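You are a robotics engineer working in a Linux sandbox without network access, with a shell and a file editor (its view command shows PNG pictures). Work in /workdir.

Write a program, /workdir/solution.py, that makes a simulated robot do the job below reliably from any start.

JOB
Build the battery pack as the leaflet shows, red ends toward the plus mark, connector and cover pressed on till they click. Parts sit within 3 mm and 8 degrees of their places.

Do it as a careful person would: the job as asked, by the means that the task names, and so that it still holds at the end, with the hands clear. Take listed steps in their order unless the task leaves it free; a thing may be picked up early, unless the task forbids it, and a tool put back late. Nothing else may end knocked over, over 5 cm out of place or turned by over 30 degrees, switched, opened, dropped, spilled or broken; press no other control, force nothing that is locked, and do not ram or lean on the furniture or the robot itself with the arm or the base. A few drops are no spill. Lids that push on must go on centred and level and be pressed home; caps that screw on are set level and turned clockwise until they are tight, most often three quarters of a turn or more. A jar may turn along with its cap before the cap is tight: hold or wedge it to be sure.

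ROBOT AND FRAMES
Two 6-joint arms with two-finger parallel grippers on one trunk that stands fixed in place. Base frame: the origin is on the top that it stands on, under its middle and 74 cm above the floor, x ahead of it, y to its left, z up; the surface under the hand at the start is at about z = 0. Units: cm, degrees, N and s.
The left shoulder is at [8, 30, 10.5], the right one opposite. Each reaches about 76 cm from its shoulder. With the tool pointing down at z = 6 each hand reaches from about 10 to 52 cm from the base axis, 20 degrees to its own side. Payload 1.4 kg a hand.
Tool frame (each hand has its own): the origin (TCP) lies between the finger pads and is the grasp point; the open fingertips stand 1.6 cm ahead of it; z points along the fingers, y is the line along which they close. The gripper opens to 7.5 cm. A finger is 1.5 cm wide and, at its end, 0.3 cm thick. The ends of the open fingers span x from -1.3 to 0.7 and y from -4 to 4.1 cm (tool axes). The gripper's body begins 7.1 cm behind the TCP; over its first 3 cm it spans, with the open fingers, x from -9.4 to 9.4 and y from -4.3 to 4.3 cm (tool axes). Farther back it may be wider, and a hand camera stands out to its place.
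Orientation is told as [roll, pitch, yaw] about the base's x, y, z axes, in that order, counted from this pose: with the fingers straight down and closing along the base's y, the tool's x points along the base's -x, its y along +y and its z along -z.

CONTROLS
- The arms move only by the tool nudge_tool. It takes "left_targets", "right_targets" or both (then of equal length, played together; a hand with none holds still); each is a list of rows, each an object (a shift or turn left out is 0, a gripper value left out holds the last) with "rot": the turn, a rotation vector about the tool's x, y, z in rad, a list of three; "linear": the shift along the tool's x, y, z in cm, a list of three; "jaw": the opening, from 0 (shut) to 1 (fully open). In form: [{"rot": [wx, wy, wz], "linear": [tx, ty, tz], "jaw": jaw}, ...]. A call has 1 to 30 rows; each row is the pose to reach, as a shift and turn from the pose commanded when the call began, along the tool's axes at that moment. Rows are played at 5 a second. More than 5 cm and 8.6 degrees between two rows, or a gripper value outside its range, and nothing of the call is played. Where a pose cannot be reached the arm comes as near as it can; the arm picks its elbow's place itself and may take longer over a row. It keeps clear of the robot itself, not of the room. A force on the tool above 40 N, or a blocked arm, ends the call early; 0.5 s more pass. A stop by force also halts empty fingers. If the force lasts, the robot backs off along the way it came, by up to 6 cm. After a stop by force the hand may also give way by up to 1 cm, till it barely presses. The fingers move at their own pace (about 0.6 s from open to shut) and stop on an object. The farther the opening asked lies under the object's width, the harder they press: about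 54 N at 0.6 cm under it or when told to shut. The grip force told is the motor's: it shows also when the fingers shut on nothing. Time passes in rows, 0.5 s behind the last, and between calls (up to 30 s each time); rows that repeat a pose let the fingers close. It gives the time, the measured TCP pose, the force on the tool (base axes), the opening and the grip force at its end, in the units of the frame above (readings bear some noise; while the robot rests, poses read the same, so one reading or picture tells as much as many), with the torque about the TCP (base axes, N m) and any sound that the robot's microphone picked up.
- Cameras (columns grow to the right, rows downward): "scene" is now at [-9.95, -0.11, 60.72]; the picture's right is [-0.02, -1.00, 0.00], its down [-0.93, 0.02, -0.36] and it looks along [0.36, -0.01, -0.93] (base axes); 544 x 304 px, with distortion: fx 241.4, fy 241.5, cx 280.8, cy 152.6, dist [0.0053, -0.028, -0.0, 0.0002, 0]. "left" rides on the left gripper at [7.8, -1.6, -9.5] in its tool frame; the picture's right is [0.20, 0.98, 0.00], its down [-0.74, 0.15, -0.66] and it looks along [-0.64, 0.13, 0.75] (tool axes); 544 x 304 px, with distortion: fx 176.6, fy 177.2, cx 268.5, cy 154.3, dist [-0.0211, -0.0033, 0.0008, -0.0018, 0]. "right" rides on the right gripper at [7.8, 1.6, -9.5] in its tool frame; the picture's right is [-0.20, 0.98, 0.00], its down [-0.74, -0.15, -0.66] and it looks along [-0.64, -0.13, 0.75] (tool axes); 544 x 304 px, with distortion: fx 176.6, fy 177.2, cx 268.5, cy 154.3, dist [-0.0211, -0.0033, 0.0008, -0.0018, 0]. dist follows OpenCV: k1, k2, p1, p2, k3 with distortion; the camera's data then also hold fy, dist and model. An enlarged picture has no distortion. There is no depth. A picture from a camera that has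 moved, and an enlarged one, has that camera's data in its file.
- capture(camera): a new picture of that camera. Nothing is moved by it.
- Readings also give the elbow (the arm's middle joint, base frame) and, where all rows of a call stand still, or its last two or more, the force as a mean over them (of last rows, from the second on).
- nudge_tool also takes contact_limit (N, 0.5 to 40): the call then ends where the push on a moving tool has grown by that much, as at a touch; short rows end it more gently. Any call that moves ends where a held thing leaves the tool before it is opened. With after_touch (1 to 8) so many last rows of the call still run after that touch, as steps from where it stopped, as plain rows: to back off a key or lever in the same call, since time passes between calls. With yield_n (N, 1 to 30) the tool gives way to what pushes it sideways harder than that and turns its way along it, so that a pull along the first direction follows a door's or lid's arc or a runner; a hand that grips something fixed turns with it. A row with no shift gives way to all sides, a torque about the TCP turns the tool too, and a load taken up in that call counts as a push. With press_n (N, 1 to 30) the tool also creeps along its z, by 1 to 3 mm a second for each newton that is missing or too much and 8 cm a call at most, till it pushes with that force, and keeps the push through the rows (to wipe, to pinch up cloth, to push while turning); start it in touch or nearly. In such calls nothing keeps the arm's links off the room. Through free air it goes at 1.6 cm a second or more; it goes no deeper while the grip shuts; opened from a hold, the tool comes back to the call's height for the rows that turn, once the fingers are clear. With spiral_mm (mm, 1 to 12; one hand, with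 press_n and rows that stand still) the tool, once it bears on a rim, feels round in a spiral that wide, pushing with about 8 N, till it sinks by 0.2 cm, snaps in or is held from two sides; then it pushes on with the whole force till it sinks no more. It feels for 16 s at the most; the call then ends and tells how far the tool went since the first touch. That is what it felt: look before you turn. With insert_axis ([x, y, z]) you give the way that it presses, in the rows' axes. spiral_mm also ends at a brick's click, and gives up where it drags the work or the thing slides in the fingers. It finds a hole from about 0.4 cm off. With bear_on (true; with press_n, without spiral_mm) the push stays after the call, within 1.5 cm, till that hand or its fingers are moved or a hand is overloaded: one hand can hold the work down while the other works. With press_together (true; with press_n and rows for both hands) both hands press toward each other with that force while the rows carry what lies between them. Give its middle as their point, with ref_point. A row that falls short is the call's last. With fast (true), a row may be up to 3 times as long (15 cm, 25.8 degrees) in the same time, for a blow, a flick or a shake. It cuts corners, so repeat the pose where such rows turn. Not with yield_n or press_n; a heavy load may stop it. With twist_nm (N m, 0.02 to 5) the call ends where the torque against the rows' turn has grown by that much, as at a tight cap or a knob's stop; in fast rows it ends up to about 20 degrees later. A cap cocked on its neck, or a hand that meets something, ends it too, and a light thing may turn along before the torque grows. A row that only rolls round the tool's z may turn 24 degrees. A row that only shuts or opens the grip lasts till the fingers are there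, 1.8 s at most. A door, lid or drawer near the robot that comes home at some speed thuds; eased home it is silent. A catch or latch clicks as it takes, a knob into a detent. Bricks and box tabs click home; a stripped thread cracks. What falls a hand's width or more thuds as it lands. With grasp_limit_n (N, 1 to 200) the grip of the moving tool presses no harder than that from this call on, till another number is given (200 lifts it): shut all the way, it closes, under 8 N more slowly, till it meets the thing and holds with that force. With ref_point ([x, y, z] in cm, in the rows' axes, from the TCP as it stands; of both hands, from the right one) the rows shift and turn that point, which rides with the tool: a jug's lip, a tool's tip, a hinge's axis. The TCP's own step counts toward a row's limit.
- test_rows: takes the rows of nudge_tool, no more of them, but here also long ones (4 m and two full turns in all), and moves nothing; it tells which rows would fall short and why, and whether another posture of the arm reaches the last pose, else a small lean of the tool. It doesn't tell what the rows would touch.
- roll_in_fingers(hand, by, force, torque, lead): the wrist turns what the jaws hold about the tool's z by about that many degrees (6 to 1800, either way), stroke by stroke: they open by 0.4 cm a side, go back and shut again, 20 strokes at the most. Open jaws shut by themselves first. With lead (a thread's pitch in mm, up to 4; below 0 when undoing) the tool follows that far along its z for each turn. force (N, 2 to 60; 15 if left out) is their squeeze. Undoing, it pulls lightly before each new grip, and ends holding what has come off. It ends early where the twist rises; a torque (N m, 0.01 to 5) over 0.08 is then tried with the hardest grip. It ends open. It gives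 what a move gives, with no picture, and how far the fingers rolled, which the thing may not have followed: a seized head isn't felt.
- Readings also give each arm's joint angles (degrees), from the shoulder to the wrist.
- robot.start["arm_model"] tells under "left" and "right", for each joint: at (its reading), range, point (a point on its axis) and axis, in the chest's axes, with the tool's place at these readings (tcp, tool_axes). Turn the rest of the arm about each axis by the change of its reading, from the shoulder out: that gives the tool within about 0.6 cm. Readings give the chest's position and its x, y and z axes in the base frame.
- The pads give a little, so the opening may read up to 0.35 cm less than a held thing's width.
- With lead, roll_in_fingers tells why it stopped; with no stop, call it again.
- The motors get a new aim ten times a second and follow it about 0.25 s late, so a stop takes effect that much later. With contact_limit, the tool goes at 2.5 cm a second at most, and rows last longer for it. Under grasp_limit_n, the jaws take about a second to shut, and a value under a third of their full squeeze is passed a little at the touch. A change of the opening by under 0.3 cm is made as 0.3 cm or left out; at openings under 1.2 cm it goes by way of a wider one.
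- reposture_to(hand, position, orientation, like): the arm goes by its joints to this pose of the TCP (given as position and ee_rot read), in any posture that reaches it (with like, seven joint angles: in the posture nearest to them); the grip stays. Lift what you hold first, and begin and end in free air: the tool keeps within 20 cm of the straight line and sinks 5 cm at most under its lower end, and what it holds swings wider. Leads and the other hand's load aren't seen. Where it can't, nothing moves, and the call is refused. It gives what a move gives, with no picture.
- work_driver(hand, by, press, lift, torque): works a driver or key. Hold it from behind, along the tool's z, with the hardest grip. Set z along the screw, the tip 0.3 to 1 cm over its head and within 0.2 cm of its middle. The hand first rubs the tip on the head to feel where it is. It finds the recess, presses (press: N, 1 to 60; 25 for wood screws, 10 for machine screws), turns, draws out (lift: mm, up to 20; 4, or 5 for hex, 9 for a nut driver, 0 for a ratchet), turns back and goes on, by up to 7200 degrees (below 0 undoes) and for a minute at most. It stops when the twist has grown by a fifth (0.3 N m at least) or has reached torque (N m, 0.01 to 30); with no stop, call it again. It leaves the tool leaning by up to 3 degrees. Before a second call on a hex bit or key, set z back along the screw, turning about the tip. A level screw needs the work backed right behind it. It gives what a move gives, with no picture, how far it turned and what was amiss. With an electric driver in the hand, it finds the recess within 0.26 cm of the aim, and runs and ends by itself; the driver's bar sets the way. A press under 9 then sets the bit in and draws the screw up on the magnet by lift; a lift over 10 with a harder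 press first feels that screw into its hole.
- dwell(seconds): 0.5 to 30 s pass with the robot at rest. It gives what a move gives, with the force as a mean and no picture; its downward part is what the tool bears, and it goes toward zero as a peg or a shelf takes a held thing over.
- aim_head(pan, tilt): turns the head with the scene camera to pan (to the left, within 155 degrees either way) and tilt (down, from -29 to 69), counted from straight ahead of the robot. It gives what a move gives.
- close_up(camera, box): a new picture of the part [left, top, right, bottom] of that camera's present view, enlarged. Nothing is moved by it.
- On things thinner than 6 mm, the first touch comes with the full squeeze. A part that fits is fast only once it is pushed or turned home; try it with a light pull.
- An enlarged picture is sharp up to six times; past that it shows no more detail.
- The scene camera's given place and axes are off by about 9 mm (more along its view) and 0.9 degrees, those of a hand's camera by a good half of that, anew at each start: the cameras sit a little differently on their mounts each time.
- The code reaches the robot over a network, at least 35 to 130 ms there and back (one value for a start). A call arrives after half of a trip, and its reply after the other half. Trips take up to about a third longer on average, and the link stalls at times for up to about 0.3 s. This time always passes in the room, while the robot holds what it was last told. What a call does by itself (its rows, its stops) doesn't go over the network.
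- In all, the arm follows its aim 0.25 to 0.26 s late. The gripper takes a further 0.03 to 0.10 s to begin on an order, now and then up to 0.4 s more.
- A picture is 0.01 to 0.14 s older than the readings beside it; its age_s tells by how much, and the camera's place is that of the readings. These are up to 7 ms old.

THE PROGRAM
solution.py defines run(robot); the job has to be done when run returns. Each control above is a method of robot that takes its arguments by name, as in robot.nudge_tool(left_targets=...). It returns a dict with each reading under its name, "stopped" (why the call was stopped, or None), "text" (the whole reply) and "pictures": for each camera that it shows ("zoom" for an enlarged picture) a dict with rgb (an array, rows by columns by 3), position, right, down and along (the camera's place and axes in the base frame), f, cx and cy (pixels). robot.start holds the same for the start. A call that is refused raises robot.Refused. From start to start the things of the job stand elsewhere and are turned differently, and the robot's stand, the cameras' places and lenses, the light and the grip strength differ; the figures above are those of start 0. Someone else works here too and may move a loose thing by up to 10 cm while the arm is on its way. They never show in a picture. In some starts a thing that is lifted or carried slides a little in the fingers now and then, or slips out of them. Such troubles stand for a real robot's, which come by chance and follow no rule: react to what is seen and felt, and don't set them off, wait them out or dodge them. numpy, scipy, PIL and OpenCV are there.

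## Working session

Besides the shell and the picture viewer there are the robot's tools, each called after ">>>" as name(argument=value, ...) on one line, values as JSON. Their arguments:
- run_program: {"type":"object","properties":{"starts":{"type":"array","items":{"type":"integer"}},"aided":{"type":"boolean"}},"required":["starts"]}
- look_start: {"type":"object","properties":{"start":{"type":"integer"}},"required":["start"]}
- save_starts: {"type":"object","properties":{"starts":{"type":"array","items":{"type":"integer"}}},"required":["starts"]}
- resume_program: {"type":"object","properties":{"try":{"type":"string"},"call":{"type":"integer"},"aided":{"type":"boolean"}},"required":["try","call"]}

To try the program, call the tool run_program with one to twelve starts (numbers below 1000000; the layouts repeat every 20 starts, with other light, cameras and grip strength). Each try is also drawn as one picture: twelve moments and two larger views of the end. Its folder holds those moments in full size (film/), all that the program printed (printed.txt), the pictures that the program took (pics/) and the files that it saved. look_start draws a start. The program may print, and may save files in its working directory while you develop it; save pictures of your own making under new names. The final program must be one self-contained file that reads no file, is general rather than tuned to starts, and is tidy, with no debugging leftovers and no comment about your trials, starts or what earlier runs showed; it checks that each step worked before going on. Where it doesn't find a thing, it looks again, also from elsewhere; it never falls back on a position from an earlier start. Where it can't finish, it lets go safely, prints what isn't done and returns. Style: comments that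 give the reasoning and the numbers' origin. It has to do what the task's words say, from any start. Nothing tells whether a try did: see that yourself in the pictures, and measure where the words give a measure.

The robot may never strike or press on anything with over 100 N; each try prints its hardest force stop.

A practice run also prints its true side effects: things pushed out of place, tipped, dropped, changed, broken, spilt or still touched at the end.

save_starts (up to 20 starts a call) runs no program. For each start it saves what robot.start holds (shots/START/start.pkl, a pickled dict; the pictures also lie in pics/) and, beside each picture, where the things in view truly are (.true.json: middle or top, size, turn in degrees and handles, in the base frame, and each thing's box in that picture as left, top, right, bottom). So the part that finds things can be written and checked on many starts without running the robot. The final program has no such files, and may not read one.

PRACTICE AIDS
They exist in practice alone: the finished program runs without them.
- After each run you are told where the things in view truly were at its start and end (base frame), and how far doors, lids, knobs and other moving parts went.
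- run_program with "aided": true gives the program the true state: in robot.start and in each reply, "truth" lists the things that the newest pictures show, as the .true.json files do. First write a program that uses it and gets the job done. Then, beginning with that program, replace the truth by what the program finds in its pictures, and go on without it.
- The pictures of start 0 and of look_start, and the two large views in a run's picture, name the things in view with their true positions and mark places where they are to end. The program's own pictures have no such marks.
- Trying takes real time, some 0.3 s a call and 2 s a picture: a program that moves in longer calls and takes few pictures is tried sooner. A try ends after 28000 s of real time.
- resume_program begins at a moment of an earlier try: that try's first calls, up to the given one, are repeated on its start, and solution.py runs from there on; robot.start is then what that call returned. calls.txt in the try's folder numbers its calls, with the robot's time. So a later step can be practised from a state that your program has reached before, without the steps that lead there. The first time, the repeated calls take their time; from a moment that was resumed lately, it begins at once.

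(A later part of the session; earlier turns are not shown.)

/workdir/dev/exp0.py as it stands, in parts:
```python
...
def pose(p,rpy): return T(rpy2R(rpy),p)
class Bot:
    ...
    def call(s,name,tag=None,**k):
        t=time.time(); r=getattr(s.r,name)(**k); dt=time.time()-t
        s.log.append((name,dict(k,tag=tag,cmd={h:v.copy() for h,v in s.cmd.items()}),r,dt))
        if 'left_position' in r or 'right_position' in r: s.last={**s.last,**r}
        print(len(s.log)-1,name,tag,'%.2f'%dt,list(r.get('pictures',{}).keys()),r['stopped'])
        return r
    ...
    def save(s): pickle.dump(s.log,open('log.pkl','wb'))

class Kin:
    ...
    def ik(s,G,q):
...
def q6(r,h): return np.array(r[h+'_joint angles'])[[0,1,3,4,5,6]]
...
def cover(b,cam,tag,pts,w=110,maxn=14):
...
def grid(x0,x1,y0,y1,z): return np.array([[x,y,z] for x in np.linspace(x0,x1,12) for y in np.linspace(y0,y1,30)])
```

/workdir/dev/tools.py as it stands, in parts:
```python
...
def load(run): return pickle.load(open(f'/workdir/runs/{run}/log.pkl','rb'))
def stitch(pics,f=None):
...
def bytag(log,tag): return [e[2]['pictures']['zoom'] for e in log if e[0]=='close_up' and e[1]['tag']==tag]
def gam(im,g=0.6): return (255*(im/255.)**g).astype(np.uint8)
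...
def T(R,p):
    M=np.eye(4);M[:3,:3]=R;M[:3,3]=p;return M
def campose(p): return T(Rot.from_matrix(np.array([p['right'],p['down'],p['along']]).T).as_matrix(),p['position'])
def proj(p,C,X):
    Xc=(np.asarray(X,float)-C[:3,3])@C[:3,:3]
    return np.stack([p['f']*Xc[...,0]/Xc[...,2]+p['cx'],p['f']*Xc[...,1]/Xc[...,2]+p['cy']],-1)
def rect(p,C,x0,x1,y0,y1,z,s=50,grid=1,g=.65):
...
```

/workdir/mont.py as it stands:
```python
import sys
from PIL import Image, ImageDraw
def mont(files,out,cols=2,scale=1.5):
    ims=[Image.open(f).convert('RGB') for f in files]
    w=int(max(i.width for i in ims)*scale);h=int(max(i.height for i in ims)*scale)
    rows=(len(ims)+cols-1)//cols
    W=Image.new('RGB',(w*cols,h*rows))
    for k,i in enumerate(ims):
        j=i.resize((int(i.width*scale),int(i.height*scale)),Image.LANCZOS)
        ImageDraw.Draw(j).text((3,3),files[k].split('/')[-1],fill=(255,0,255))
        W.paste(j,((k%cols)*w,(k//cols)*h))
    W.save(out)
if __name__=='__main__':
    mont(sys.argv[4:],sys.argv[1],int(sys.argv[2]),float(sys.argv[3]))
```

View /tmp/r.png

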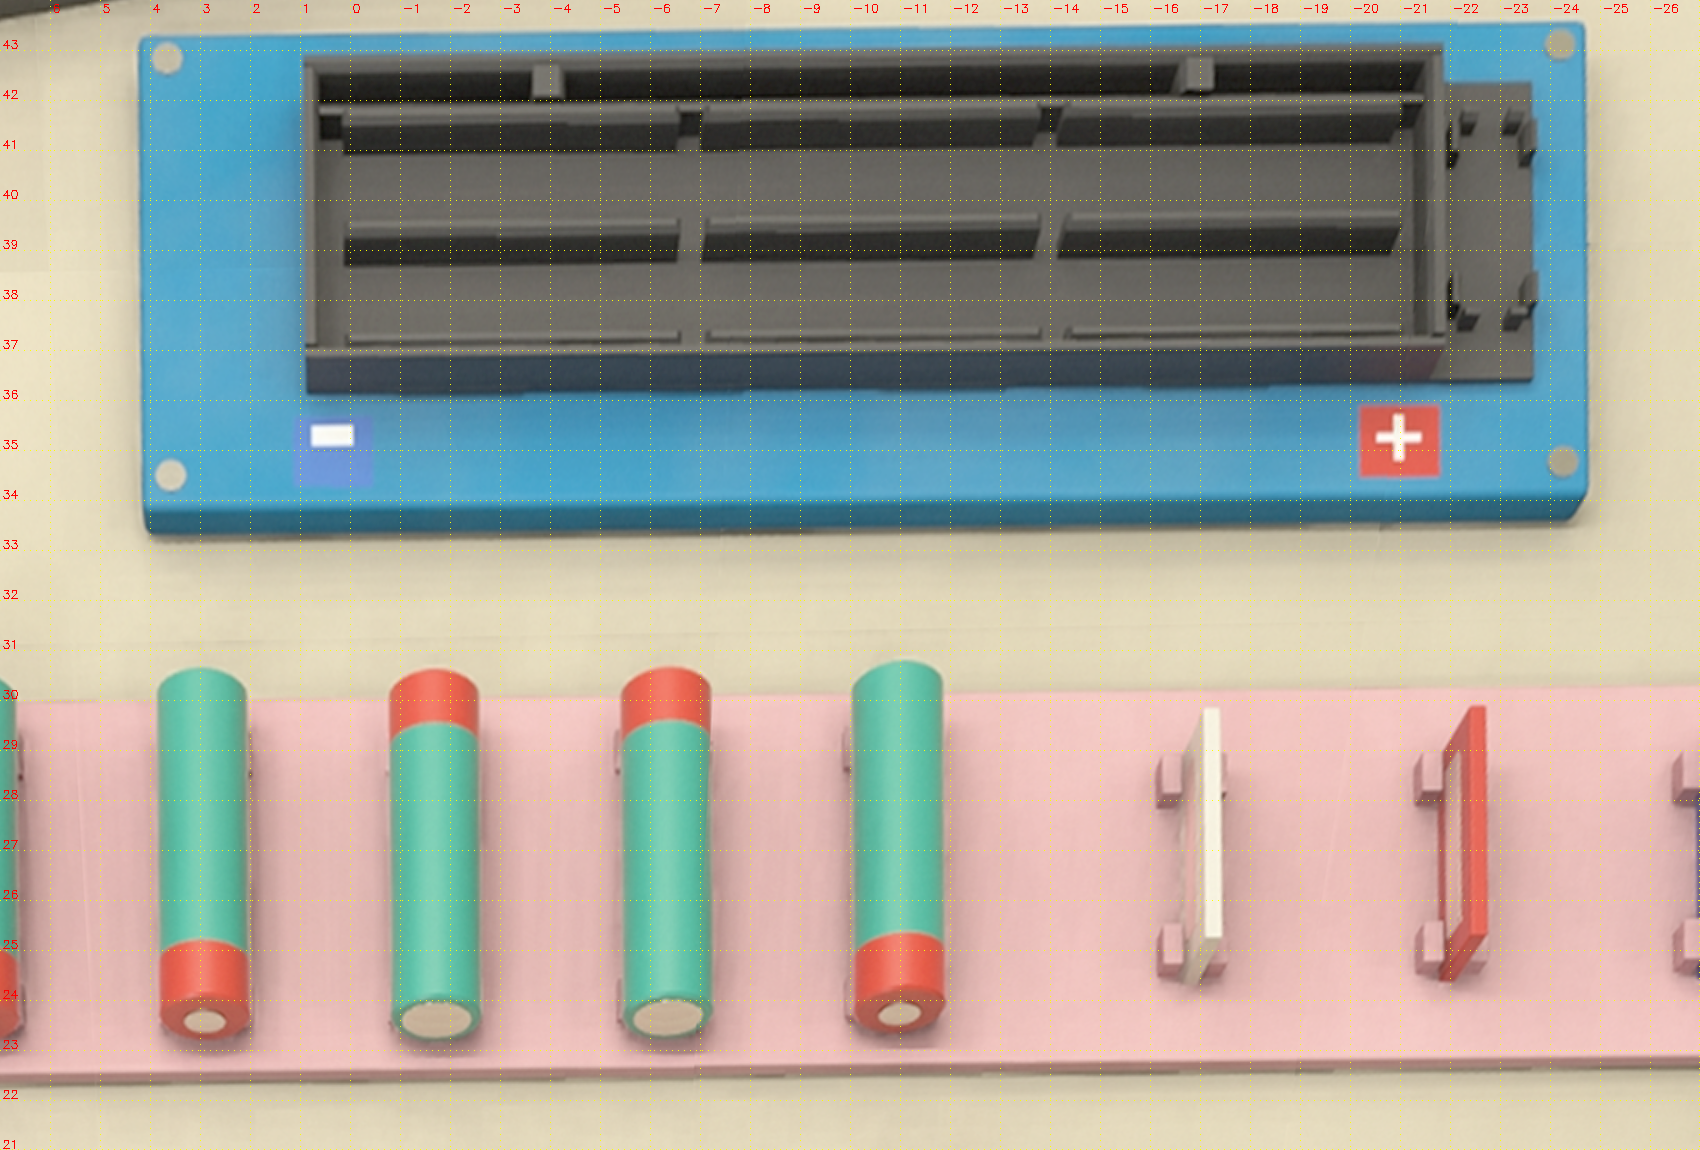

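```bash
cd /workdir/dev; cat > ba0.py <<'E'
from tools import *
from scipy.optimize import least_squares
from scipy import ndimage as ndi
L=load('005_start7')
V={t:stitch(bytag(L,t),f=np.median([p['f'] for p in bytag(L,t)])) for t in 'sabcdefghij'}
ORG=T(np.eye(3),[38.6,-10,0])
def upd(C,d): # turn about the jig origin
    return T(Rot.from_rotvec(d[3:]).as_matrix(),d[:3])@C
# coarse: region points
def inrect(X,x0,x1,y0,y1): return (X[:,0]>x0)&(X[:,0]<x1)&(X[:,1]>y0)&(X[:,1]<y1)
g=np.array([[x,y,.8] for x in np.arange(-7,6,.15) for y in np.arange(-16.5,16.5,.15)])
def hit(o,X,lo,hi,eps=1e-3):
    d=X-o;d=np.where(np.abs(d)<1e-9,1e-9,d)
    t0=(np.array(lo)-o)/d;t1=(np.array(hi)-o)/d
    a=np.minimum(t0,t1).max(1);b=np.maximum(t0,t1).min(1)
    return (a<b)&(a<1-eps)&(b>0)
Cs={}
for t,p in V.items():
    C=np.linalg.inv(ORG)@campose(p)
    im=p['rgb'].astype(np.float32);valid=im.sum(2)>0
    blue=((im[...,2]-im[...,0])>.18*im.sum(2)/1.5+10).astype(np.float32)
    for sig in (40,20,10,5,2.5):
        sm=cv2.GaussianBlur(blue*valid,(0,0),sig)/(cv2.GaussianBlur(valid.astype(np.float32),(0,0),sig)+1e-3)
        o=C[:3,3];far=o+(g-o)*1.5
        lab=hit(o,far,[-5.25,-14.3,0],[4.2,14.5,.8])&~hit(o,far,[-2.95,-11.2,.8],[2.95,11.2,2])&~inrect(g,-2.95,2.95,-13.2,0)&~inrect(g,-4.8,-3.4,-11.35,-9.75)
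        uv=proj(p,C,g);ok=ndi.map_coordinates(valid.astype(float),uv.T[::-1],order=0)>.5
        def res(d): return ndi.map_coordinates(sm,proj(p,upd(C,d),g[ok]).T[::-1],order=1,mode='nearest')-lab[ok]
        r=least_squares(lambda d:np.r_[res(d),d[3:]*10,d[:3]*.3],np.zeros(6),diff_step=None,x_scale=[1,1,1,.1,.1,.1],max_nfev=25,jac='3-point')
        C=upd(C,r.x)
    Cs[t]=C
    E=ORG@C@np.linalg.inv(campose(p))
    print(t,np.round((ORG@C)[:3,3]-p['position'],2),np.round(Rot.from_matrix(E[:3,:3]).as_rotvec(degrees=True),1),np.sqrt(np.mean(r.fun**2)))
pickle.dump((V,Cs),open('ba0.pkl','wb'))
E
python3 ba0.py
```

```text
s [-1.28  0.43 -1.06] [ 0.2 -0.9 -0.5] 0.13469700910611052
a [-0.77  0.38 -0.82] [ 2.3 -4.7 -1.9] 0.1553264801504315
b [ 0.47  1.2  -0.04] [ 0.4 -1.  -2.5] 0.12641795050738244
c [-0.93  0.32 -0.43] [ 3.1 -4.4 -1.3] 0.16739243245592894
d [-0.19  0.83 -0.11] [ 2.7 -2.5 -1.9] 0.10908816495263658
e [-0.61  0.52 -0.33] [ 2.6 -1.9 -2. ] 0.1127931892376902
f [-0.4   0.42 -0.59] [ 3.2 -0.6 -2. ] 0.09925374239213376
g [-0.88  0.8  -0.49] [ 2.4 -3.4 -1.8] 0.12118700756605404
h [-0.26  0.66  0.26] [ 2.2  0.1 -2. ] 0.22820225326067287
i [ 0.53  0.25 -0.04] [ 2.3 -1.2  0.2] 0.14842874882696783
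j [ 0.7   1.29 -0.65] [ 1.  -0.8  0.2] 0.12385883658779898
```

```bash
cd /workdir/dev; cat > ba1.py <<'E'
from tools import *
from scipy.optimize import least_squares
from scipy import ndimage as ndi
import sys,json,os
V,Cs=pickle.load(open('ba0.pkl','rb'))
if os.path.exists('ba1.pkl'): Cs,P0=pickle.load(open('ba1.pkl','rb'))
else: P0={}
def upd(C,d): return T(Rot.from_rotvec(d[3:]).as_matrix(),d[:3])@C
def hit(o,X,lo,hi,eps=.015):
    d=X-o;d=np.where(np.abs(d)<1e-9,1e-9,d)
    t0=(np.array(lo)+eps-o)/d;t1=(np.array(hi)-eps-o)/d
    a=np.minimum(t0,t1).max(1);b=np.maximum(t0,t1).min(1)
    return (a<b)&(a<1)&(b>0)
def rectE(x0,x1,y0,y1,z): c=[(x0,y0,z),(x1,y0,z),(x1,y1,z),(x0,y1,z)];return [(c[i],c[(i+1)%4]) for i in range(4)]
def circ(x,y,z,r,n=16): c=[(x+r*np.cos(a),y+r*np.sin(a),z) for a in np.arange(n)*2*np.pi/n];return [(c[i],c[(i+1)%n]) for i in range(n)]
def vert(x0,x1,y0,y1,z0,z1): return [((x,y,z0),(x,y,z1)) for x in(x0,x1) for y in(y0,y1)]
exec(open('model.py').read())
P={**P,**{k:v for k,v in P0.items() if k in P and k not in RESET and k not in FIX}}
def samples(P,t,step=.15):
    E,B=model(P);E=np.array(E,float);p=V[t];C=Cs[t]
    n=np.maximum(1,(np.linalg.norm(E[:,1]-E[:,0],axis=1)/step).astype(int))
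    ei=np.repeat(np.arange(len(E)),n);s=np.concatenate([(np.arange(k)+.5)/k for k in n])
    X=E[ei,0]+(E[ei,1]-E[ei,0])*s[:,None]
    ok=np.ones(len(X),bool)
    for lo,hi in B: ok&=~hit(C[:3,3],X,lo,hi)
    uv=proj(p,C,X);tg=proj(p,C,X+1e-3*(E[ei,1]-E[ei,0]))-uv;tg/=np.linalg.norm(tg,axis=1)[:,None]
    ok&=ndi.map_coordinates(VAL[t],uv.T[::-1],order=0)>0
    return ei[ok],s[ok],uv[ok],tg[ok]
VAL={t:ndi.binary_erosion(V[t]['rgb'].sum(2)>0,iterations=8).astype(float) for t in V}
IM={t:cv2.GaussianBlur(V[t]['rgb'].astype(np.float32),(0,0),.7) for t in V}
def measure(t,uv,tg,R):
    nm=np.c_[-tg[:,1],tg[:,0]];k=np.arange(-R-1,R+1.01,.5)
    pr=0
    for a in(-2,-1,0,1,2):
        q=(uv[:,None]+nm[:,None]*k[None,:,None]+tg[:,None]*a).astype(np.float32)
        pr=pr+cv2.remap(IM[t],q[...,0],q[...,1],cv2.INTER_LINEAR)/5
    g=np.linalg.norm(pr[:,2:]-pr[:,:-2],axis=2);k=k[1:-1]
    pk=(g[:,1:-1]>g[:,2:])&(g[:,1:-1]>=g[:,:-2])&(g[:,1:-1]>3.5)
    sc=np.where(pk,np.minimum(g[:,1:-1],12)*np.exp(-.5*(k[1:-1]/(R*.6))**2),0)
    j=sc.argmax(1)+1;i=np.arange(len(j));ok=sc.max(1)>0
    a,b,c=g[i,j-1],g[i,j],g[i,j+1];off=k[j]+.25*(a-c)/np.minimum(a-2*b+c,-1e-6)
    return ok,uv+nm*off[:,None],nm
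def overlay(t,box=None,s=2,g=.6):
    im=gam(V[t]['rgb'],g);ei,_,uv,tg=samples(P,t,.04)
    if box is None: box=(0,0,im.shape[1],im.shape[0])
    im=cv2.resize(im[box[1]:box[3],box[0]:box[2]],None,fx=s,fy=s,interpolation=cv2.INTER_CUBIC)
    for u in (uv-box[:2]+.5)*s-.5:
        x,y=np.round(u).astype(int)
        if 0<=x<im.shape[1] and 0<=y<im.shape[0]: im[y,x]=(255,255,0)
    return im
def solve(R,free,views):
    global P
    obs={}
    for t in views:
        ei,s,uv,tg=samples(P,t);ok,q,nm=measure(t,uv,tg,R);obs[t]=(ei[ok],s[ok],q[ok],nm[ok])
    nf=len(free)
    def rv(E,t,C):
        ei,s,q,nm=obs[t];X=E[ei,0]+(E[ei,1]-E[ei,0])*s[:,None]
        return ((proj(V[t],C,X)-q)*nm).sum(1)
    for it in range(6):
        E=np.array(model(P)[0],float);dE=[(np.array(model({**P,k:P[k]+1e-4})[0],float)) for k in free]
        H=np.zeros((nf+6*len(views),)*2);gr=np.zeros(len(H));st={}
        for vi,t in enumerate(views):
            r=rv(E,t,Cs[t]);J=np.zeros((len(r),len(H)))
            for i,e in enumerate(dE): J[:,i]=(rv(e,t,Cs[t])-r)/1e-4
            for i in range(6): J[:,nf+6*vi+i]=(rv(E,t,upd(Cs[t],np.eye(6)[i]*1e-5))-r)/1e-5
            w=1/(1+(r/max(.4,R/5))**2)**2;H+=J.T@(J*w[:,None]);gr+=J.T@(w*r);st[t]=(len(r),round(float(np.median(np.abs(r))),2))
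        H[:nf,:nf]+=np.eye(nf)*20
        d=-np.linalg.solve(H+1e-3*np.eye(len(H)),gr)
        for i,k in enumerate(free): P[k]+=d[i]
        for vi,t in enumerate(views): Cs[t]=upd(Cs[t],d[nf+6*vi:nf+6*vi+6])
    print(R,st)
if __name__=='__main__':
    for R in eval(sys.argv[1]): solve(abs(R),[k for k in P if k not in FIX] if R>0 else [],list(V))
    print({k:round(float(v),3) for k,v in P.items()})
    pickle.dump((Cs,P),open('ba1.pkl','wb'))
E
cat > model.py <<'E'
P=dict(zj=.8,sx0=-4.65,sx1=3.65,sy0=-13.8,sy1=13.95,sr=.3,px=-4.1,py=-10.55,pw=.7,pl=.8,mx=-3.85,my=10.7,mw=.21,ml=.42,
 W=2.95,L=11.2,zw=2.1,Le=13.15,zf=1.0,jx0=-5.25,jx1=4.2,jy0=-14.3,jy1=14.5)
FIX=['zj','L'];RESET=[]
def model(P):
    p=type('P',(),P);E=[];B=[]
    for x in(p.sx0,p.sx1):
        for y in(p.sy0,p.sy1): E+=circ(x,y,p.zj,p.sr)
    E+=rectE(p.px-p.pw,p.px+p.pw,p.py-p.pl,p.py+p.pl,p.zj)
    E+=rectE(p.mx-p.mw,p.mx+p.mw,p.my-p.ml,p.my+p.ml,p.zj)
    E+=rectE(-p.W,p.W,-p.L,p.L,p.zw)+rectE(-p.W,p.W,-p.Le,p.L,p.zj)+rectE(-p.W,p.W,-p.Le,p.L,p.zf)[:1]
    E+=rectE(p.jx0,p.jx1,p.jy0,p.jy1,p.zj-.03)
    B+=[((-p.W,-p.L,p.zj),(p.W,p.L,p.zw)),((-p.W,-p.Le,p.zj),(p.W,p.L,p.zf))]
    return E,B
E
rm -f ba1.pkl; python3 ba1.py "[-20,-12,12,8,5,3,3]"; python3 -c "
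from ba1 import *
Image.fromarray(overlay('a',s=1)).save('/tmp/o.png')"
```

```text
20 {'s': (1242, 0.76), 'a': (1189, 1.83), 'b': (667, 0.76), 'c': (1086, 2.57), 'd': (1013, 0.89), 'e': (922, 0.91), 'f': (500, 1.87), 'g': (1229, 0.63), 'h': (698, 0.97), 'i': (1169, 1.32), 'j': (696, 1.16)}
12 {'s': (1207, 0.52), 'a': (1184, 1.34), 'b': (635, 0.35), 'c': (1076, 2.54), 'd': (1000, 0.87), 'e': (912, 0.33), 'f': (497, 0.96), 'g': (1222, 0.4), 'h': (688, 0.88), 'i': (1165, 0.87), 'j': (694, 0.96)}
12 {'s': (1241, 0.68), 'a': (1184, 0.78), 'b': (633, 0.27), 'c': (1076, 2.57), 'd': (1003, 0.54), 'e': (909, 0.61), 'f': (497, 0.18), 'g': (1221, 0.59), 'h': (687, 0.19), 'i': (1165, 0.75), 'j': (695, 0.9)}
8 {'s': (1240, 0.6), 'a': (1178, 0.55), 'b': (634, 0.2), 'c': (1040, 2.17), 'd': (996, 0.46), 'e': (910, 0.47), 'f': (496, 0.19), 'g': (1218, 0.58), 'h': (677, 0.21), 'i': (1162, 0.54), 'j': (694, 0.53)}
5 {'s': (1207, 0.3), 'a': (1147, 0.35), 'b': (619, 0.17), 'c': (773, 0.93), 'd': (914, 0.43), 'e': (849, 0.21), 'f': (484, 0.13), 'g': (1187, 0.47), 'h': (666, 0.08), 'i': (1065, 0.34), 'j': (695, 0.32)}
3 {'s': (1220, 0.34), 'a': (1001, 0.25), 'b': (601, 0.15), 'c': (658, 0.6), 'd': (863, 0.28), 'e': (732, 0.09), 'f': (463, 0.11), 'g': (1003, 0.23), 'h': (641, 0.07), 'i': (899, 0.13), 'j': (673, 0.28)}
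3 {'s': (1220, 0.34), 'a': (1000, 0.25), 'b': (601, 0.14), 'c': (660, 0.59), 'd': (867, 0.25), 'e': (732, 0.09), 'f': (464, 0.11), 'g': (996, 0.23), 'h': (643, 0.07), 'i': (868, 0.09), 'j': (673, 0.28)}
{'zj': 0.8, 'sx0': -4.523, 'sx1': 3.827, 'sy0': -13.894, 'sy1': 14.114, 'sr': 0.304, 'px': -4.093, 'py': -10.594, 'pw': 0.717, 'pl': 0.805, 'mx': -3.764, 'my': 10.819, 'mw': 0.203, 'ml': 0.41, 'W': 2.919, 'L': 11.2, 'zw': 2.165, 'Le': 13.217, 'zf': 1.013, 'jx0': -5.143, 'jx1': 4.326, 'jy0': -14.382, 'jy1': 14.597}
```

View /tmp/o.png

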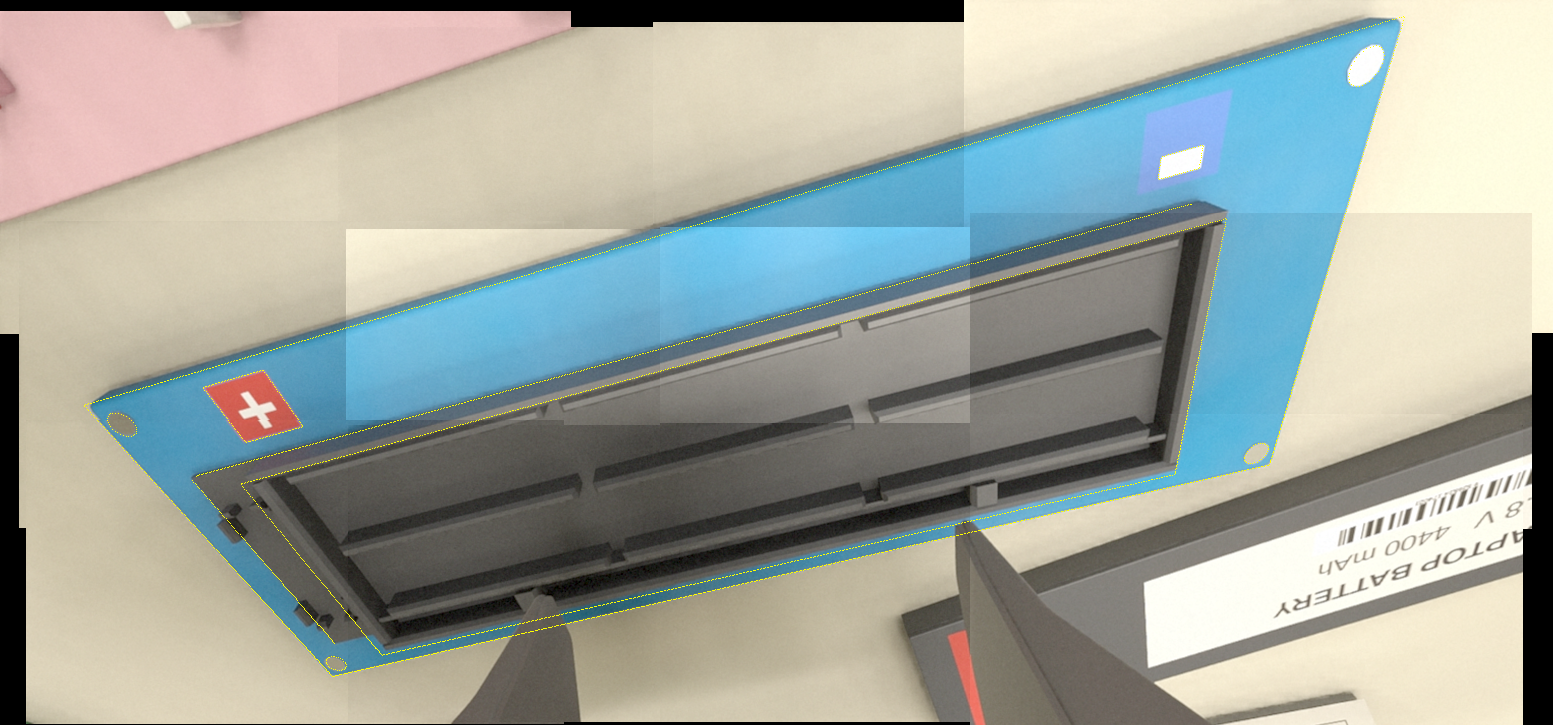

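```bash
cd /workdir/dev; cat > model.py <<'E'
P=dict(zj=.8,sx0=-4.52,sx1=3.83,sy0=-13.9,sy1=14.1,sr=.3,px=-4.1,py=-10.6,pw=.7,pl=.8,mx=-3.76,my=10.82,mw=.21,ml=.42,
 W=2.95,L=11.2,zw=1.9,Le=13.2,zf=1.0,jx0=-5.14,jx1=4.33,jy0=-14.4,jy1=14.6,zb=0.03,zt=.77)
FIX=['zj','L','zw','W','sy0','sy1','sx0'];RESET=[]
def model(P):
    p=type('P',(),P);E=[];B=[]
    for x in(p.sx0,p.sx1):
        for y in(p.sy0,p.sy1): E+=circ(x,y,p.zj,p.sr)
    E+=rectE(p.px-p.pw,p.px+p.pw,p.py-p.pl,p.py+p.pl,p.zj)
    E+=rectE(p.mx-p.mw,p.mx+p.mw,p.my-p.ml,p.my+p.ml,p.zj)
    E+=rectE(p.jx0,p.jx1,p.jy0,p.jy1,p.zt)[:3]
    B+=[((-p.W,-p.L,p.zj),(p.W,p.L,p.zw)),((-p.W,-p.Le,p.zj),(p.W,p.L,p.zf))]
    return E,B
E
python3 ba1.py "[-20,-12,12,8,5,3,3]"
cat > tomo.py <<'E'
from ba1 import *
def tomo(axis,rng,u0,u1,z0=.6,z1=2.4,s=200,views='sabcdefghij'):
    U,Z=np.meshgrid(np.arange(u0,u1,1/s),np.arange(z1,z0,-1/s));out=np.zeros(U.shape+(3,));
    import colorsys
    for vi,t in enumerate(views):
        acc=0;n=0
        for w in np.linspace(*rng,25):
            X=np.stack([U,np.full_like(U,w),Z] if axis=='y' else [np.full_like(U,w),U,Z],-1)
            uv=proj(V[t],Cs[t],X).astype(np.float32)
            m=cv2.remap(VAL[t].astype(np.float32),uv[...,0],uv[...,1],cv2.INTER_NEAREST)
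            acc=acc+np.log(cv2.remap(IM[t],uv[...,0],uv[...,1],cv2.INTER_CUBIC).clip(0,255)+15)*m[...,None];n=n+m
        a=acc/np.maximum(n,1)[...,None];a=cv2.GaussianBlur(a,(0,0),1.5)
        gx=np.gradient(a,axis=1);gz=np.gradient(a,axis=0);g=np.sqrt((gx**2+gz**2).sum(2))*(ndi.minimum_filter(n,9)>=25)
        pk=(g>np.roll(g,1,1))&(g>=np.roll(g,-1,1))
        out+=(pk*np.clip(g/.02,0,1)*(g>.004))[...,None]*np.array(colorsys.hsv_to_rgb(vi/len(views),.7,1))
    im=(np.clip(out,0,1)*255).astype(np.uint8)
    for u in np.arange(np.ceil(u0*5)/5,u1,.2):
        x=int(round((u-u0)*s));im[::8,min(x,im.shape[1]-1)]=110;cv2.putText(im,'%.1f'%u,(x-12,10),0,.35,(255,255,255),1)
    for z in np.arange(z0+.2,z1,.2):
        y=int(round((z1-z)*s));im[y,::8]=110;cv2.putText(im,'%.1f'%z,(0,y),0,.35,(255,255,255),1)
    return im
if __name__=='__main__':
    Image.fromarray(np.vstack([tomo('y',(-10,-7),-3.3,3.3,s=260),tomo('y',(-3,3),-3.3,3.3,s=260)])).save('/tmp/t.png')
E
python3 tomo.py; python3 -c "
from ba1 import *
for t in Cs: print(t,np.round(Cs[t][:3,3],2))"
```

```text
20 {'s': (435, 0.21), 'a': (429, 0.15), 'b': (337, 0.16), 'c': (389, 0.17), 'd': (271, 0.31), 'e': (281, 0.07), 'f': (214, 0.11), 'g': (427, 0.29), 'h': (241, 0.09), 'i': (406, 0.09), 'j': (300, 0.11)}
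12 {'s': (435, 0.17), 'a': (426, 0.13), 'b': (335, 0.11), 'c': (386, 0.14), 'd': (271, 0.26), 'e': (283, 0.07), 'f': (214, 0.14), 'g': (422, 0.19), 'h': (238, 0.07), 'i': (405, 0.08), 'j': (302, 0.1)}
12 {'s': (435, 0.13), 'a': (426, 0.09), 'b': (335, 0.09), 'c': (387, 0.09), 'd': (271, 0.2), 'e': (283, 0.06), 'f': (214, 0.07), 'g': (422, 0.11), 'h': (238, 0.06), 'i': (405, 0.09), 'j': (304, 0.11)}
8 {'s': (428, 0.11), 'a': (415, 0.08), 'b': (335, 0.1), 'c': (387, 0.08), 'd': (263, 0.2), 'e': (280, 0.05), 'f': (210, 0.08), 'g': (413, 0.09), 'h': (238, 0.06), 'i': (405, 0.09), 'j': (300, 0.08)}
5 {'s': (428, 0.12), 'a': (415, 0.08), 'b': (335, 0.1), 'c': (387, 0.08), 'd': (263, 0.16), 'e': (280, 0.05), 'f': (210, 0.07), 'g': (411, 0.08), 'h': (238, 0.06), 'i': (405, 0.09), 'j': (300, 0.07)}
3 {'s': (428, 0.1), 'a': (415, 0.07), 'b': (335, 0.09), 'c': (387, 0.07), 'd': (263, 0.13), 'e': (280, 0.05), 'f': (210, 0.06), 'g': (410, 0.06), 'h': (236, 0.05), 'i': (405, 0.09), 'j': (297, 0.07)}
3 {'s': (428, 0.1), 'a': (415, 0.07), 'b': (335, 0.08), 'c': (387, 0.06), 'd': (263, 0.12), 'e': (280, 0.05), 'f': (210, 0.05), 'g': (410, 0.07), 'h': (236, 0.05), 'i': (405, 0.07), 'j': (297, 0.06)}
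{'zj': 0.8, 'sx0': -4.52, 'sx1': 3.83, 'sy0': -13.9, 'sy1': 14.1, 'sr': 0.307, 'px': -4.07, 'py': -10.612, 'pw': 0.706, 'pl': 0.807, 'mx': -3.748, 'my': 10.823, 'mw': 0.201, 'ml': 0.427, 'W': 2.95, 'L': 11.2, 'zw': 1.9, 'Le': 13.217, 'zf': 1.013, 'jx0': -4.538, 'jx1': 4.381, 'jy0': -14.456, 'jy1': 14.642, 'zb': 0.03, 'zt': 0.692}
s [-46.77  10.89  63.09]
a [-8.54  1.74 18.12]
b [-4.29 -4.96 16.34]
c [-7.01  9.06 15.85]
d [-15.17   2.27  13.12]
e [ -3.94 -10.21  15.82]
f [-2.82 -0.33 15.73]
g [ -4.84 -16.13  15.83]
h [ -2.44 -10.    16.11]
i [-4.13 16.3  15.91]
j [-7.52  8.98 12.06]
```

View /tmp/t.png

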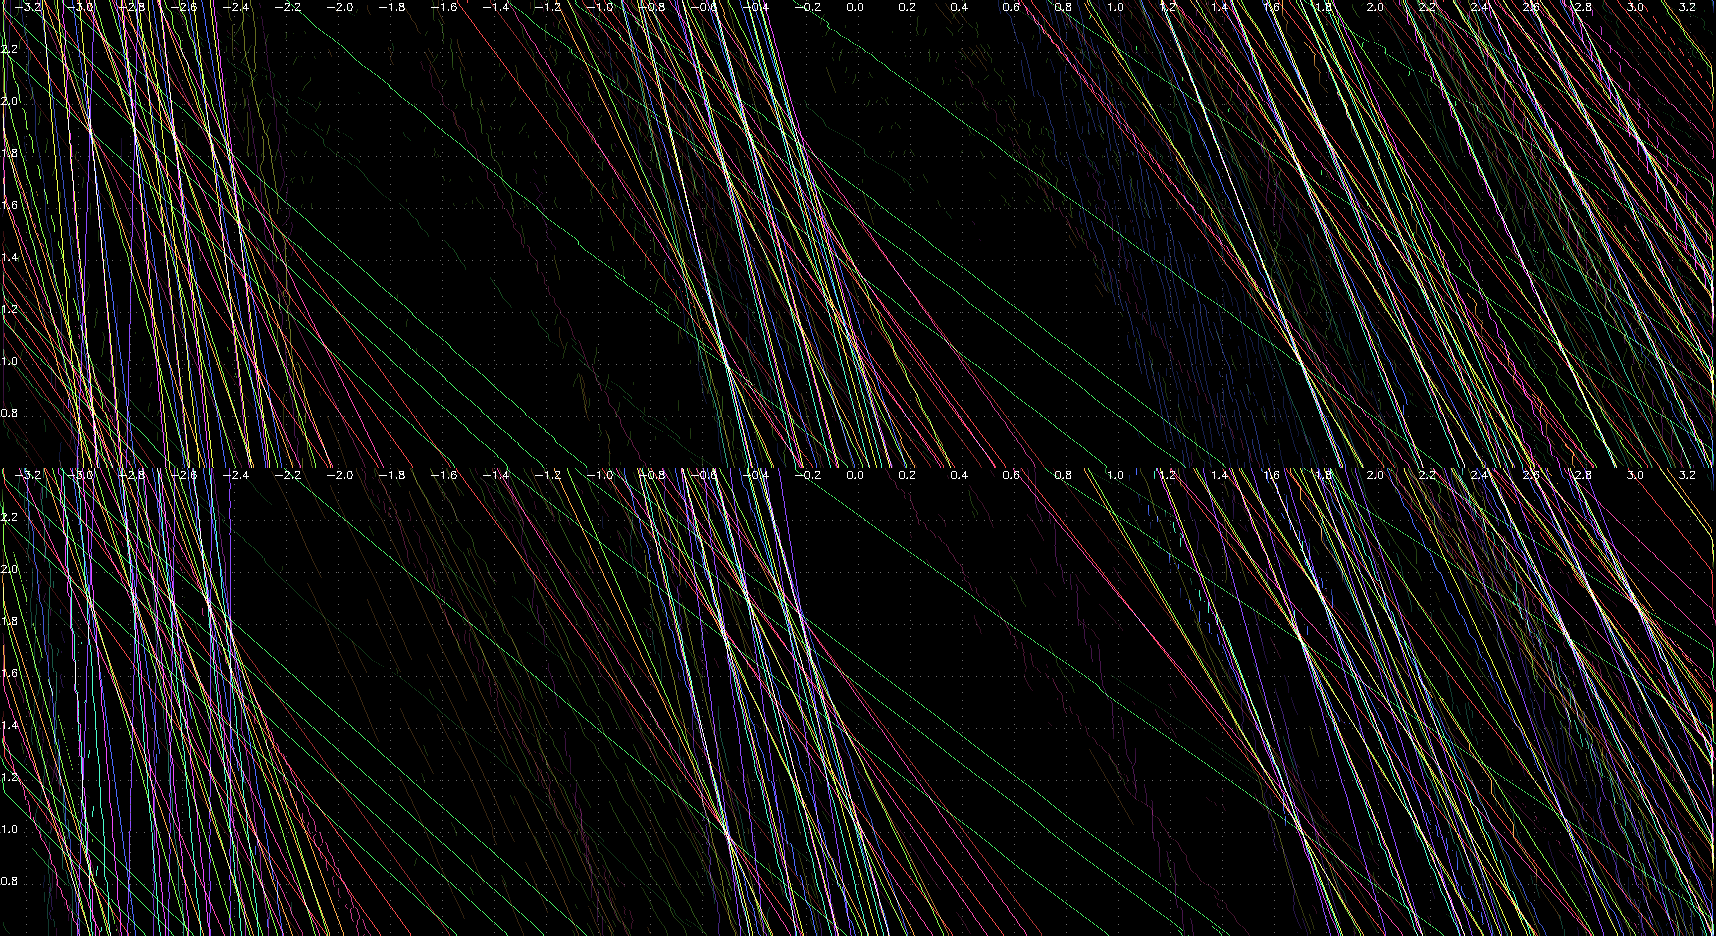

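```bash
cd /workdir/dev; python3 -c "
from tomo import *
a=np.hstack([tomo('x',(-2,-.9),-13.5,-10,s=240),tomo('x',(-2,-.9),9.5,12.5,s=240)])
ims=[]
for t in 'bhg':
    ims.append(rect(V[t],Cs[t],-3.2,3.2,-13.6,-9.6,1.9,130,.5,.55))
b=np.hstack(ims)
Image.fromarray(np.vstack([a[:,:b.shape[1]],b[:,:a.shape[1]]])).save('/tmp/t.png')
"
```

```text
(no output)
```

View /tmp/t.png

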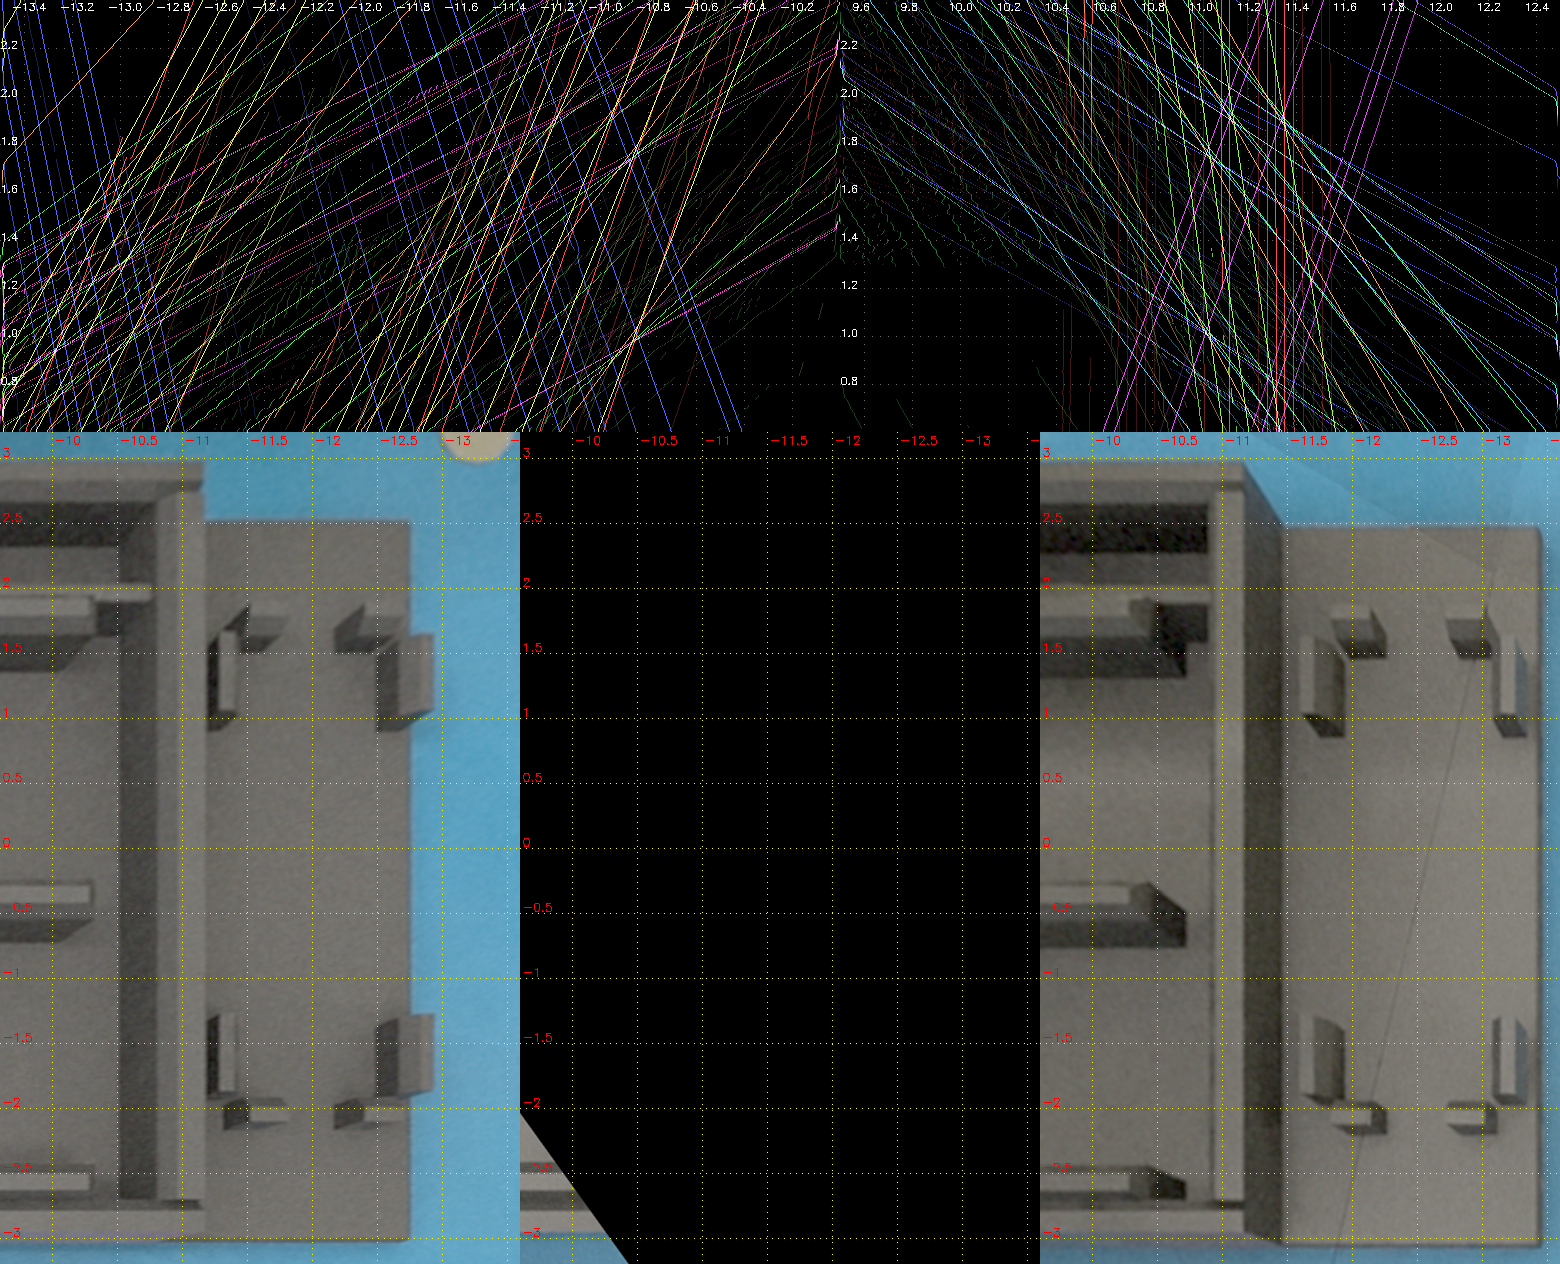

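```bash
cd /workdir; sed -i 's/^        print(len(s.log)-1,name,tag/        if name!="close_up" and name!="capture" and r["stopped"]: print(len(s.log)-1,name,tag/; s/^        print(.   err./        if 0: print("   err"/' dev/exp0.py; cat dev/exp0.py > solution.py; cat >> solution.py <<'E'
def run(robot):
    b=Bot(robot)
    K={h:Kin(robot.start,h) for h in('left','right')}
    def go(h,p,rpy,tag,**k):
        G=pose(p,rpy);q,e=K[h].ik(G,q6(b.last,h))
        if e>.05: print('no',tag,np.round(q));return False
        b.go(h,G,tag=tag,hold=3,**k);return True
    J=grid(33,43,-25,5,1.5)
    def around(c,r): return grid(c[0]-r,c[0]+r,c[1]-r,c[1]+r,1)
    try:
        for tag,p,rpy in [('B1',[42,-38,6],[0,0,0]),('B2',[40,-38.7,6],[0,0,41]),('B3',[39,-36,6],[0,0,100]),('B4',[41,-41,6],[0,0,-50])]:
            if go('right',p,rpy,tag): cover(b,'right',tag,around([40,-38.7],5),w=130)
        go('right',[40,-30,10],[0,0,40],'x')
        for tag,p,rpy in [('k',[43,-18,7],[0,0,90]),('l',[44,-13,7],[0,0,120]),('m',[41,-12,7],[0,0,140]),('n',[42.5,-8,7],[0,0,90]),('o',[38,-18,6],[0,0,130])]:
            if go('right',p,rpy,tag): cover(b,'right',tag,J,w=130)
        if go('right',[42,-5,8],[0,0,60],'C1'): cover(b,'right','C1',grid(43,51,-6,18,1),w=130)
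        go('right',[30,-15,10],[0,0,60],'x')
        for tag,p,rpy in [('K1',[18,-12,5],[0,0,39]),('K2',[18,-11,5],[0,0,129]),('K3',[19,-12,5],[0,0,0])]:
            if go('right',p,rpy,tag): cover(b,'right',tag,around([17.6,-11.9],2),w=90)
        if go('right',[26,-21.7,6],[0,0,0],'P1'): cover(b,'right','P1',grid(22,30,-34,-8,1),w=110)
        if go('right',[26,-21.7,6],[0,0,70],'P2'): cover(b,'right','P2',grid(22,30,-34,-8,1),w=110)
        for j in (1,.5,.25,0):
            go('right',[35,-45,6],[0,0,0],'F',jaw=j)
            print(b.last['right_finger_gap'],b.last['right_grasp_force'])
            b.call('capture',tag='F%g'%j,camera='right')
            for box in ([190,100,350,190],[130,160,290,250],[260,160,420,250]): b.call('close_up',tag='F%g'%j,camera='right',box=box)
        go('right',[30,-22,14],[0,0,90],'x',jaw=.3)
        cover(b,'scene','G1',np.r_[around([30,-22],5),around([30,-22],5)+[0,0,22]],w=70)
        if go('left',[44,10,8],[0,0,-80],'C2'): cover(b,'left','C2',grid(43,51,-6,18,1),w=130)
        if go('left',[30,0,20],[-70,0,0],'G2') or go('left',[30,-2,14],[0,-60,-70],'G2'): cover(b,'left','G2',np.r_[around([30,-22],5)+[0,0,10],around([30,-22],5)+[0,0,20]],w=130)
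    finally: b.save()
E
```

```text
(no output)
```

>>> run_program(starts=[7])

```text
start 7: the program ran to its end; ended at 76 s after 173 calls; force stops 0; side effects: none; picture: runs/006_start7/film.png
truly, at the start (base frame, cm): battery cell middle [25.9, 12.5, 1.5], turned 90.0 degrees; battery cell middle [25.9, 7.9, 1.5], turned 90.0 degrees; battery cell middle [25.9, 3.3, 1.5], turned 90.0 degrees; battery cell middle [25.9, -1.3, 1.5], turned 90.0 degrees; battery cell middle [25.9, -5.9, 1.5], turned 90.0 degrees; battery cell middle [25.9, -10.5, 1.5], turned 90.0 degrees; blue contact plate middle [25.9, -26.9, 1.4], turned -90.0 degrees; white contact plate middle [25.9, -16.5, 1.4], turned -90.0 degrees; white contact plate middle [25.9, -32.1, 1.4], turned -90.0 degrees; red contact plate middle [25.9, -21.7, 1.4], turned -90.0 degrees; protection board middle [40.0, -38.7, 0.9], turned 41.0 degrees; battery connector middle [17.6, -11.9, 0.8], turned -51.0 degrees; battery cover middle [46.9, 5.7, 0.6], turned -80.0 degrees; lid hinge middle [38.9, 31.0, 1.4], turned 0.0 degrees; lid hinge middle [38.9, 26.0, 1.4], turned 0.0 degrees; speaker middle [38.9, 37.3, 1.4], turned -90.0 degrees
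truly, at the end (base frame, cm): battery cell middle [25.9, 12.5, 1.5], turned 90.0 degrees; battery cell middle [25.9, 7.9, 1.5], turned 90.0 degrees; battery cell middle [25.9, 3.3, 1.5], turned 90.0 degrees; battery cell middle [25.9, -1.3, 1.5], turned 90.0 degrees; battery cell middle [25.9, -5.9, 1.5], turned 90.0 degrees; battery cell middle [25.9, -10.5, 1.5], turned 90.0 degrees; blue contact plate middle [25.9, -26.9, 1.4], turned -90.0 degrees; white contact plate middle [25.9, -16.5, 1.4], turned -90.0 degrees; white contact plate middle [25.9, -32.1, 1.4], turned -90.0 degrees; red contact plate middle [25.9, -21.7, 1.4], turned -90.0 degrees; protection board middle [40.0, -38.7, 0.9], turned 41.0 degrees; battery connector middle [17.6, -11.9, 0.8], turned -51.0 degrees; battery cover middle [46.9, 5.7, 0.6], turned -80.0 degrees; coin cell middle [31.4, 23.0, 1.0], turned -90.0 degrees; lid hinge middle [38.9, 26.0, 1.4], turned 0.0 degrees; port board middle [31.4, 28.5, 1.3], turned -90.0 degrees
no C1 [ 37.  54.  36.  87.  90. -23.]
7.49 0.0
3.8 0.1
1.9 0.1
0.0 43.8
```

```bash
cd /workdir/dev; python3 -c "
from tools import *
L=load('006_start7')
tags=[]
for e in L:
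    if e[0]=='close_up' and e[1]['tag'] not in tags: tags.append(e[1]['tag'])
for t in tags:
    P=bytag(L,t)
    q=stitch(P,f=np.median([p['f'] for p in P]));Image.fromarray(gam(q['rgb'],.7)).save(f'/tmp/{t}.png');print(t,q['rgb'].shape,end=';')
"; cd /tmp; python3 /workdir/mont.py m.png 2 .6 B1.png B2.png B3.png B4.png K1.png K2.png
```

```text
B1 (664, 689, 3);B2 (666, 699, 3);B3 (625, 730, 3);B4 (679, 779, 3);k (998, 706, 3);l (1002, 1086, 3);m (979, 1243, 3);n (865, 717, 3);o (1029, 935, 3);K1 (439, 543, 3);K2 (446, 543, 3);K3 (426, 543, 3);P1 (764, 1736, 3);P2 (1060, 1245, 3);F1 (512, 993, 3);F0.5 (512, 993, 3);F0.25 (512, 993, 3);F0 (512, 993, 3);G1 (803, 725, 3);C2 (899, 744, 3);G2 (456, 548, 3);
```

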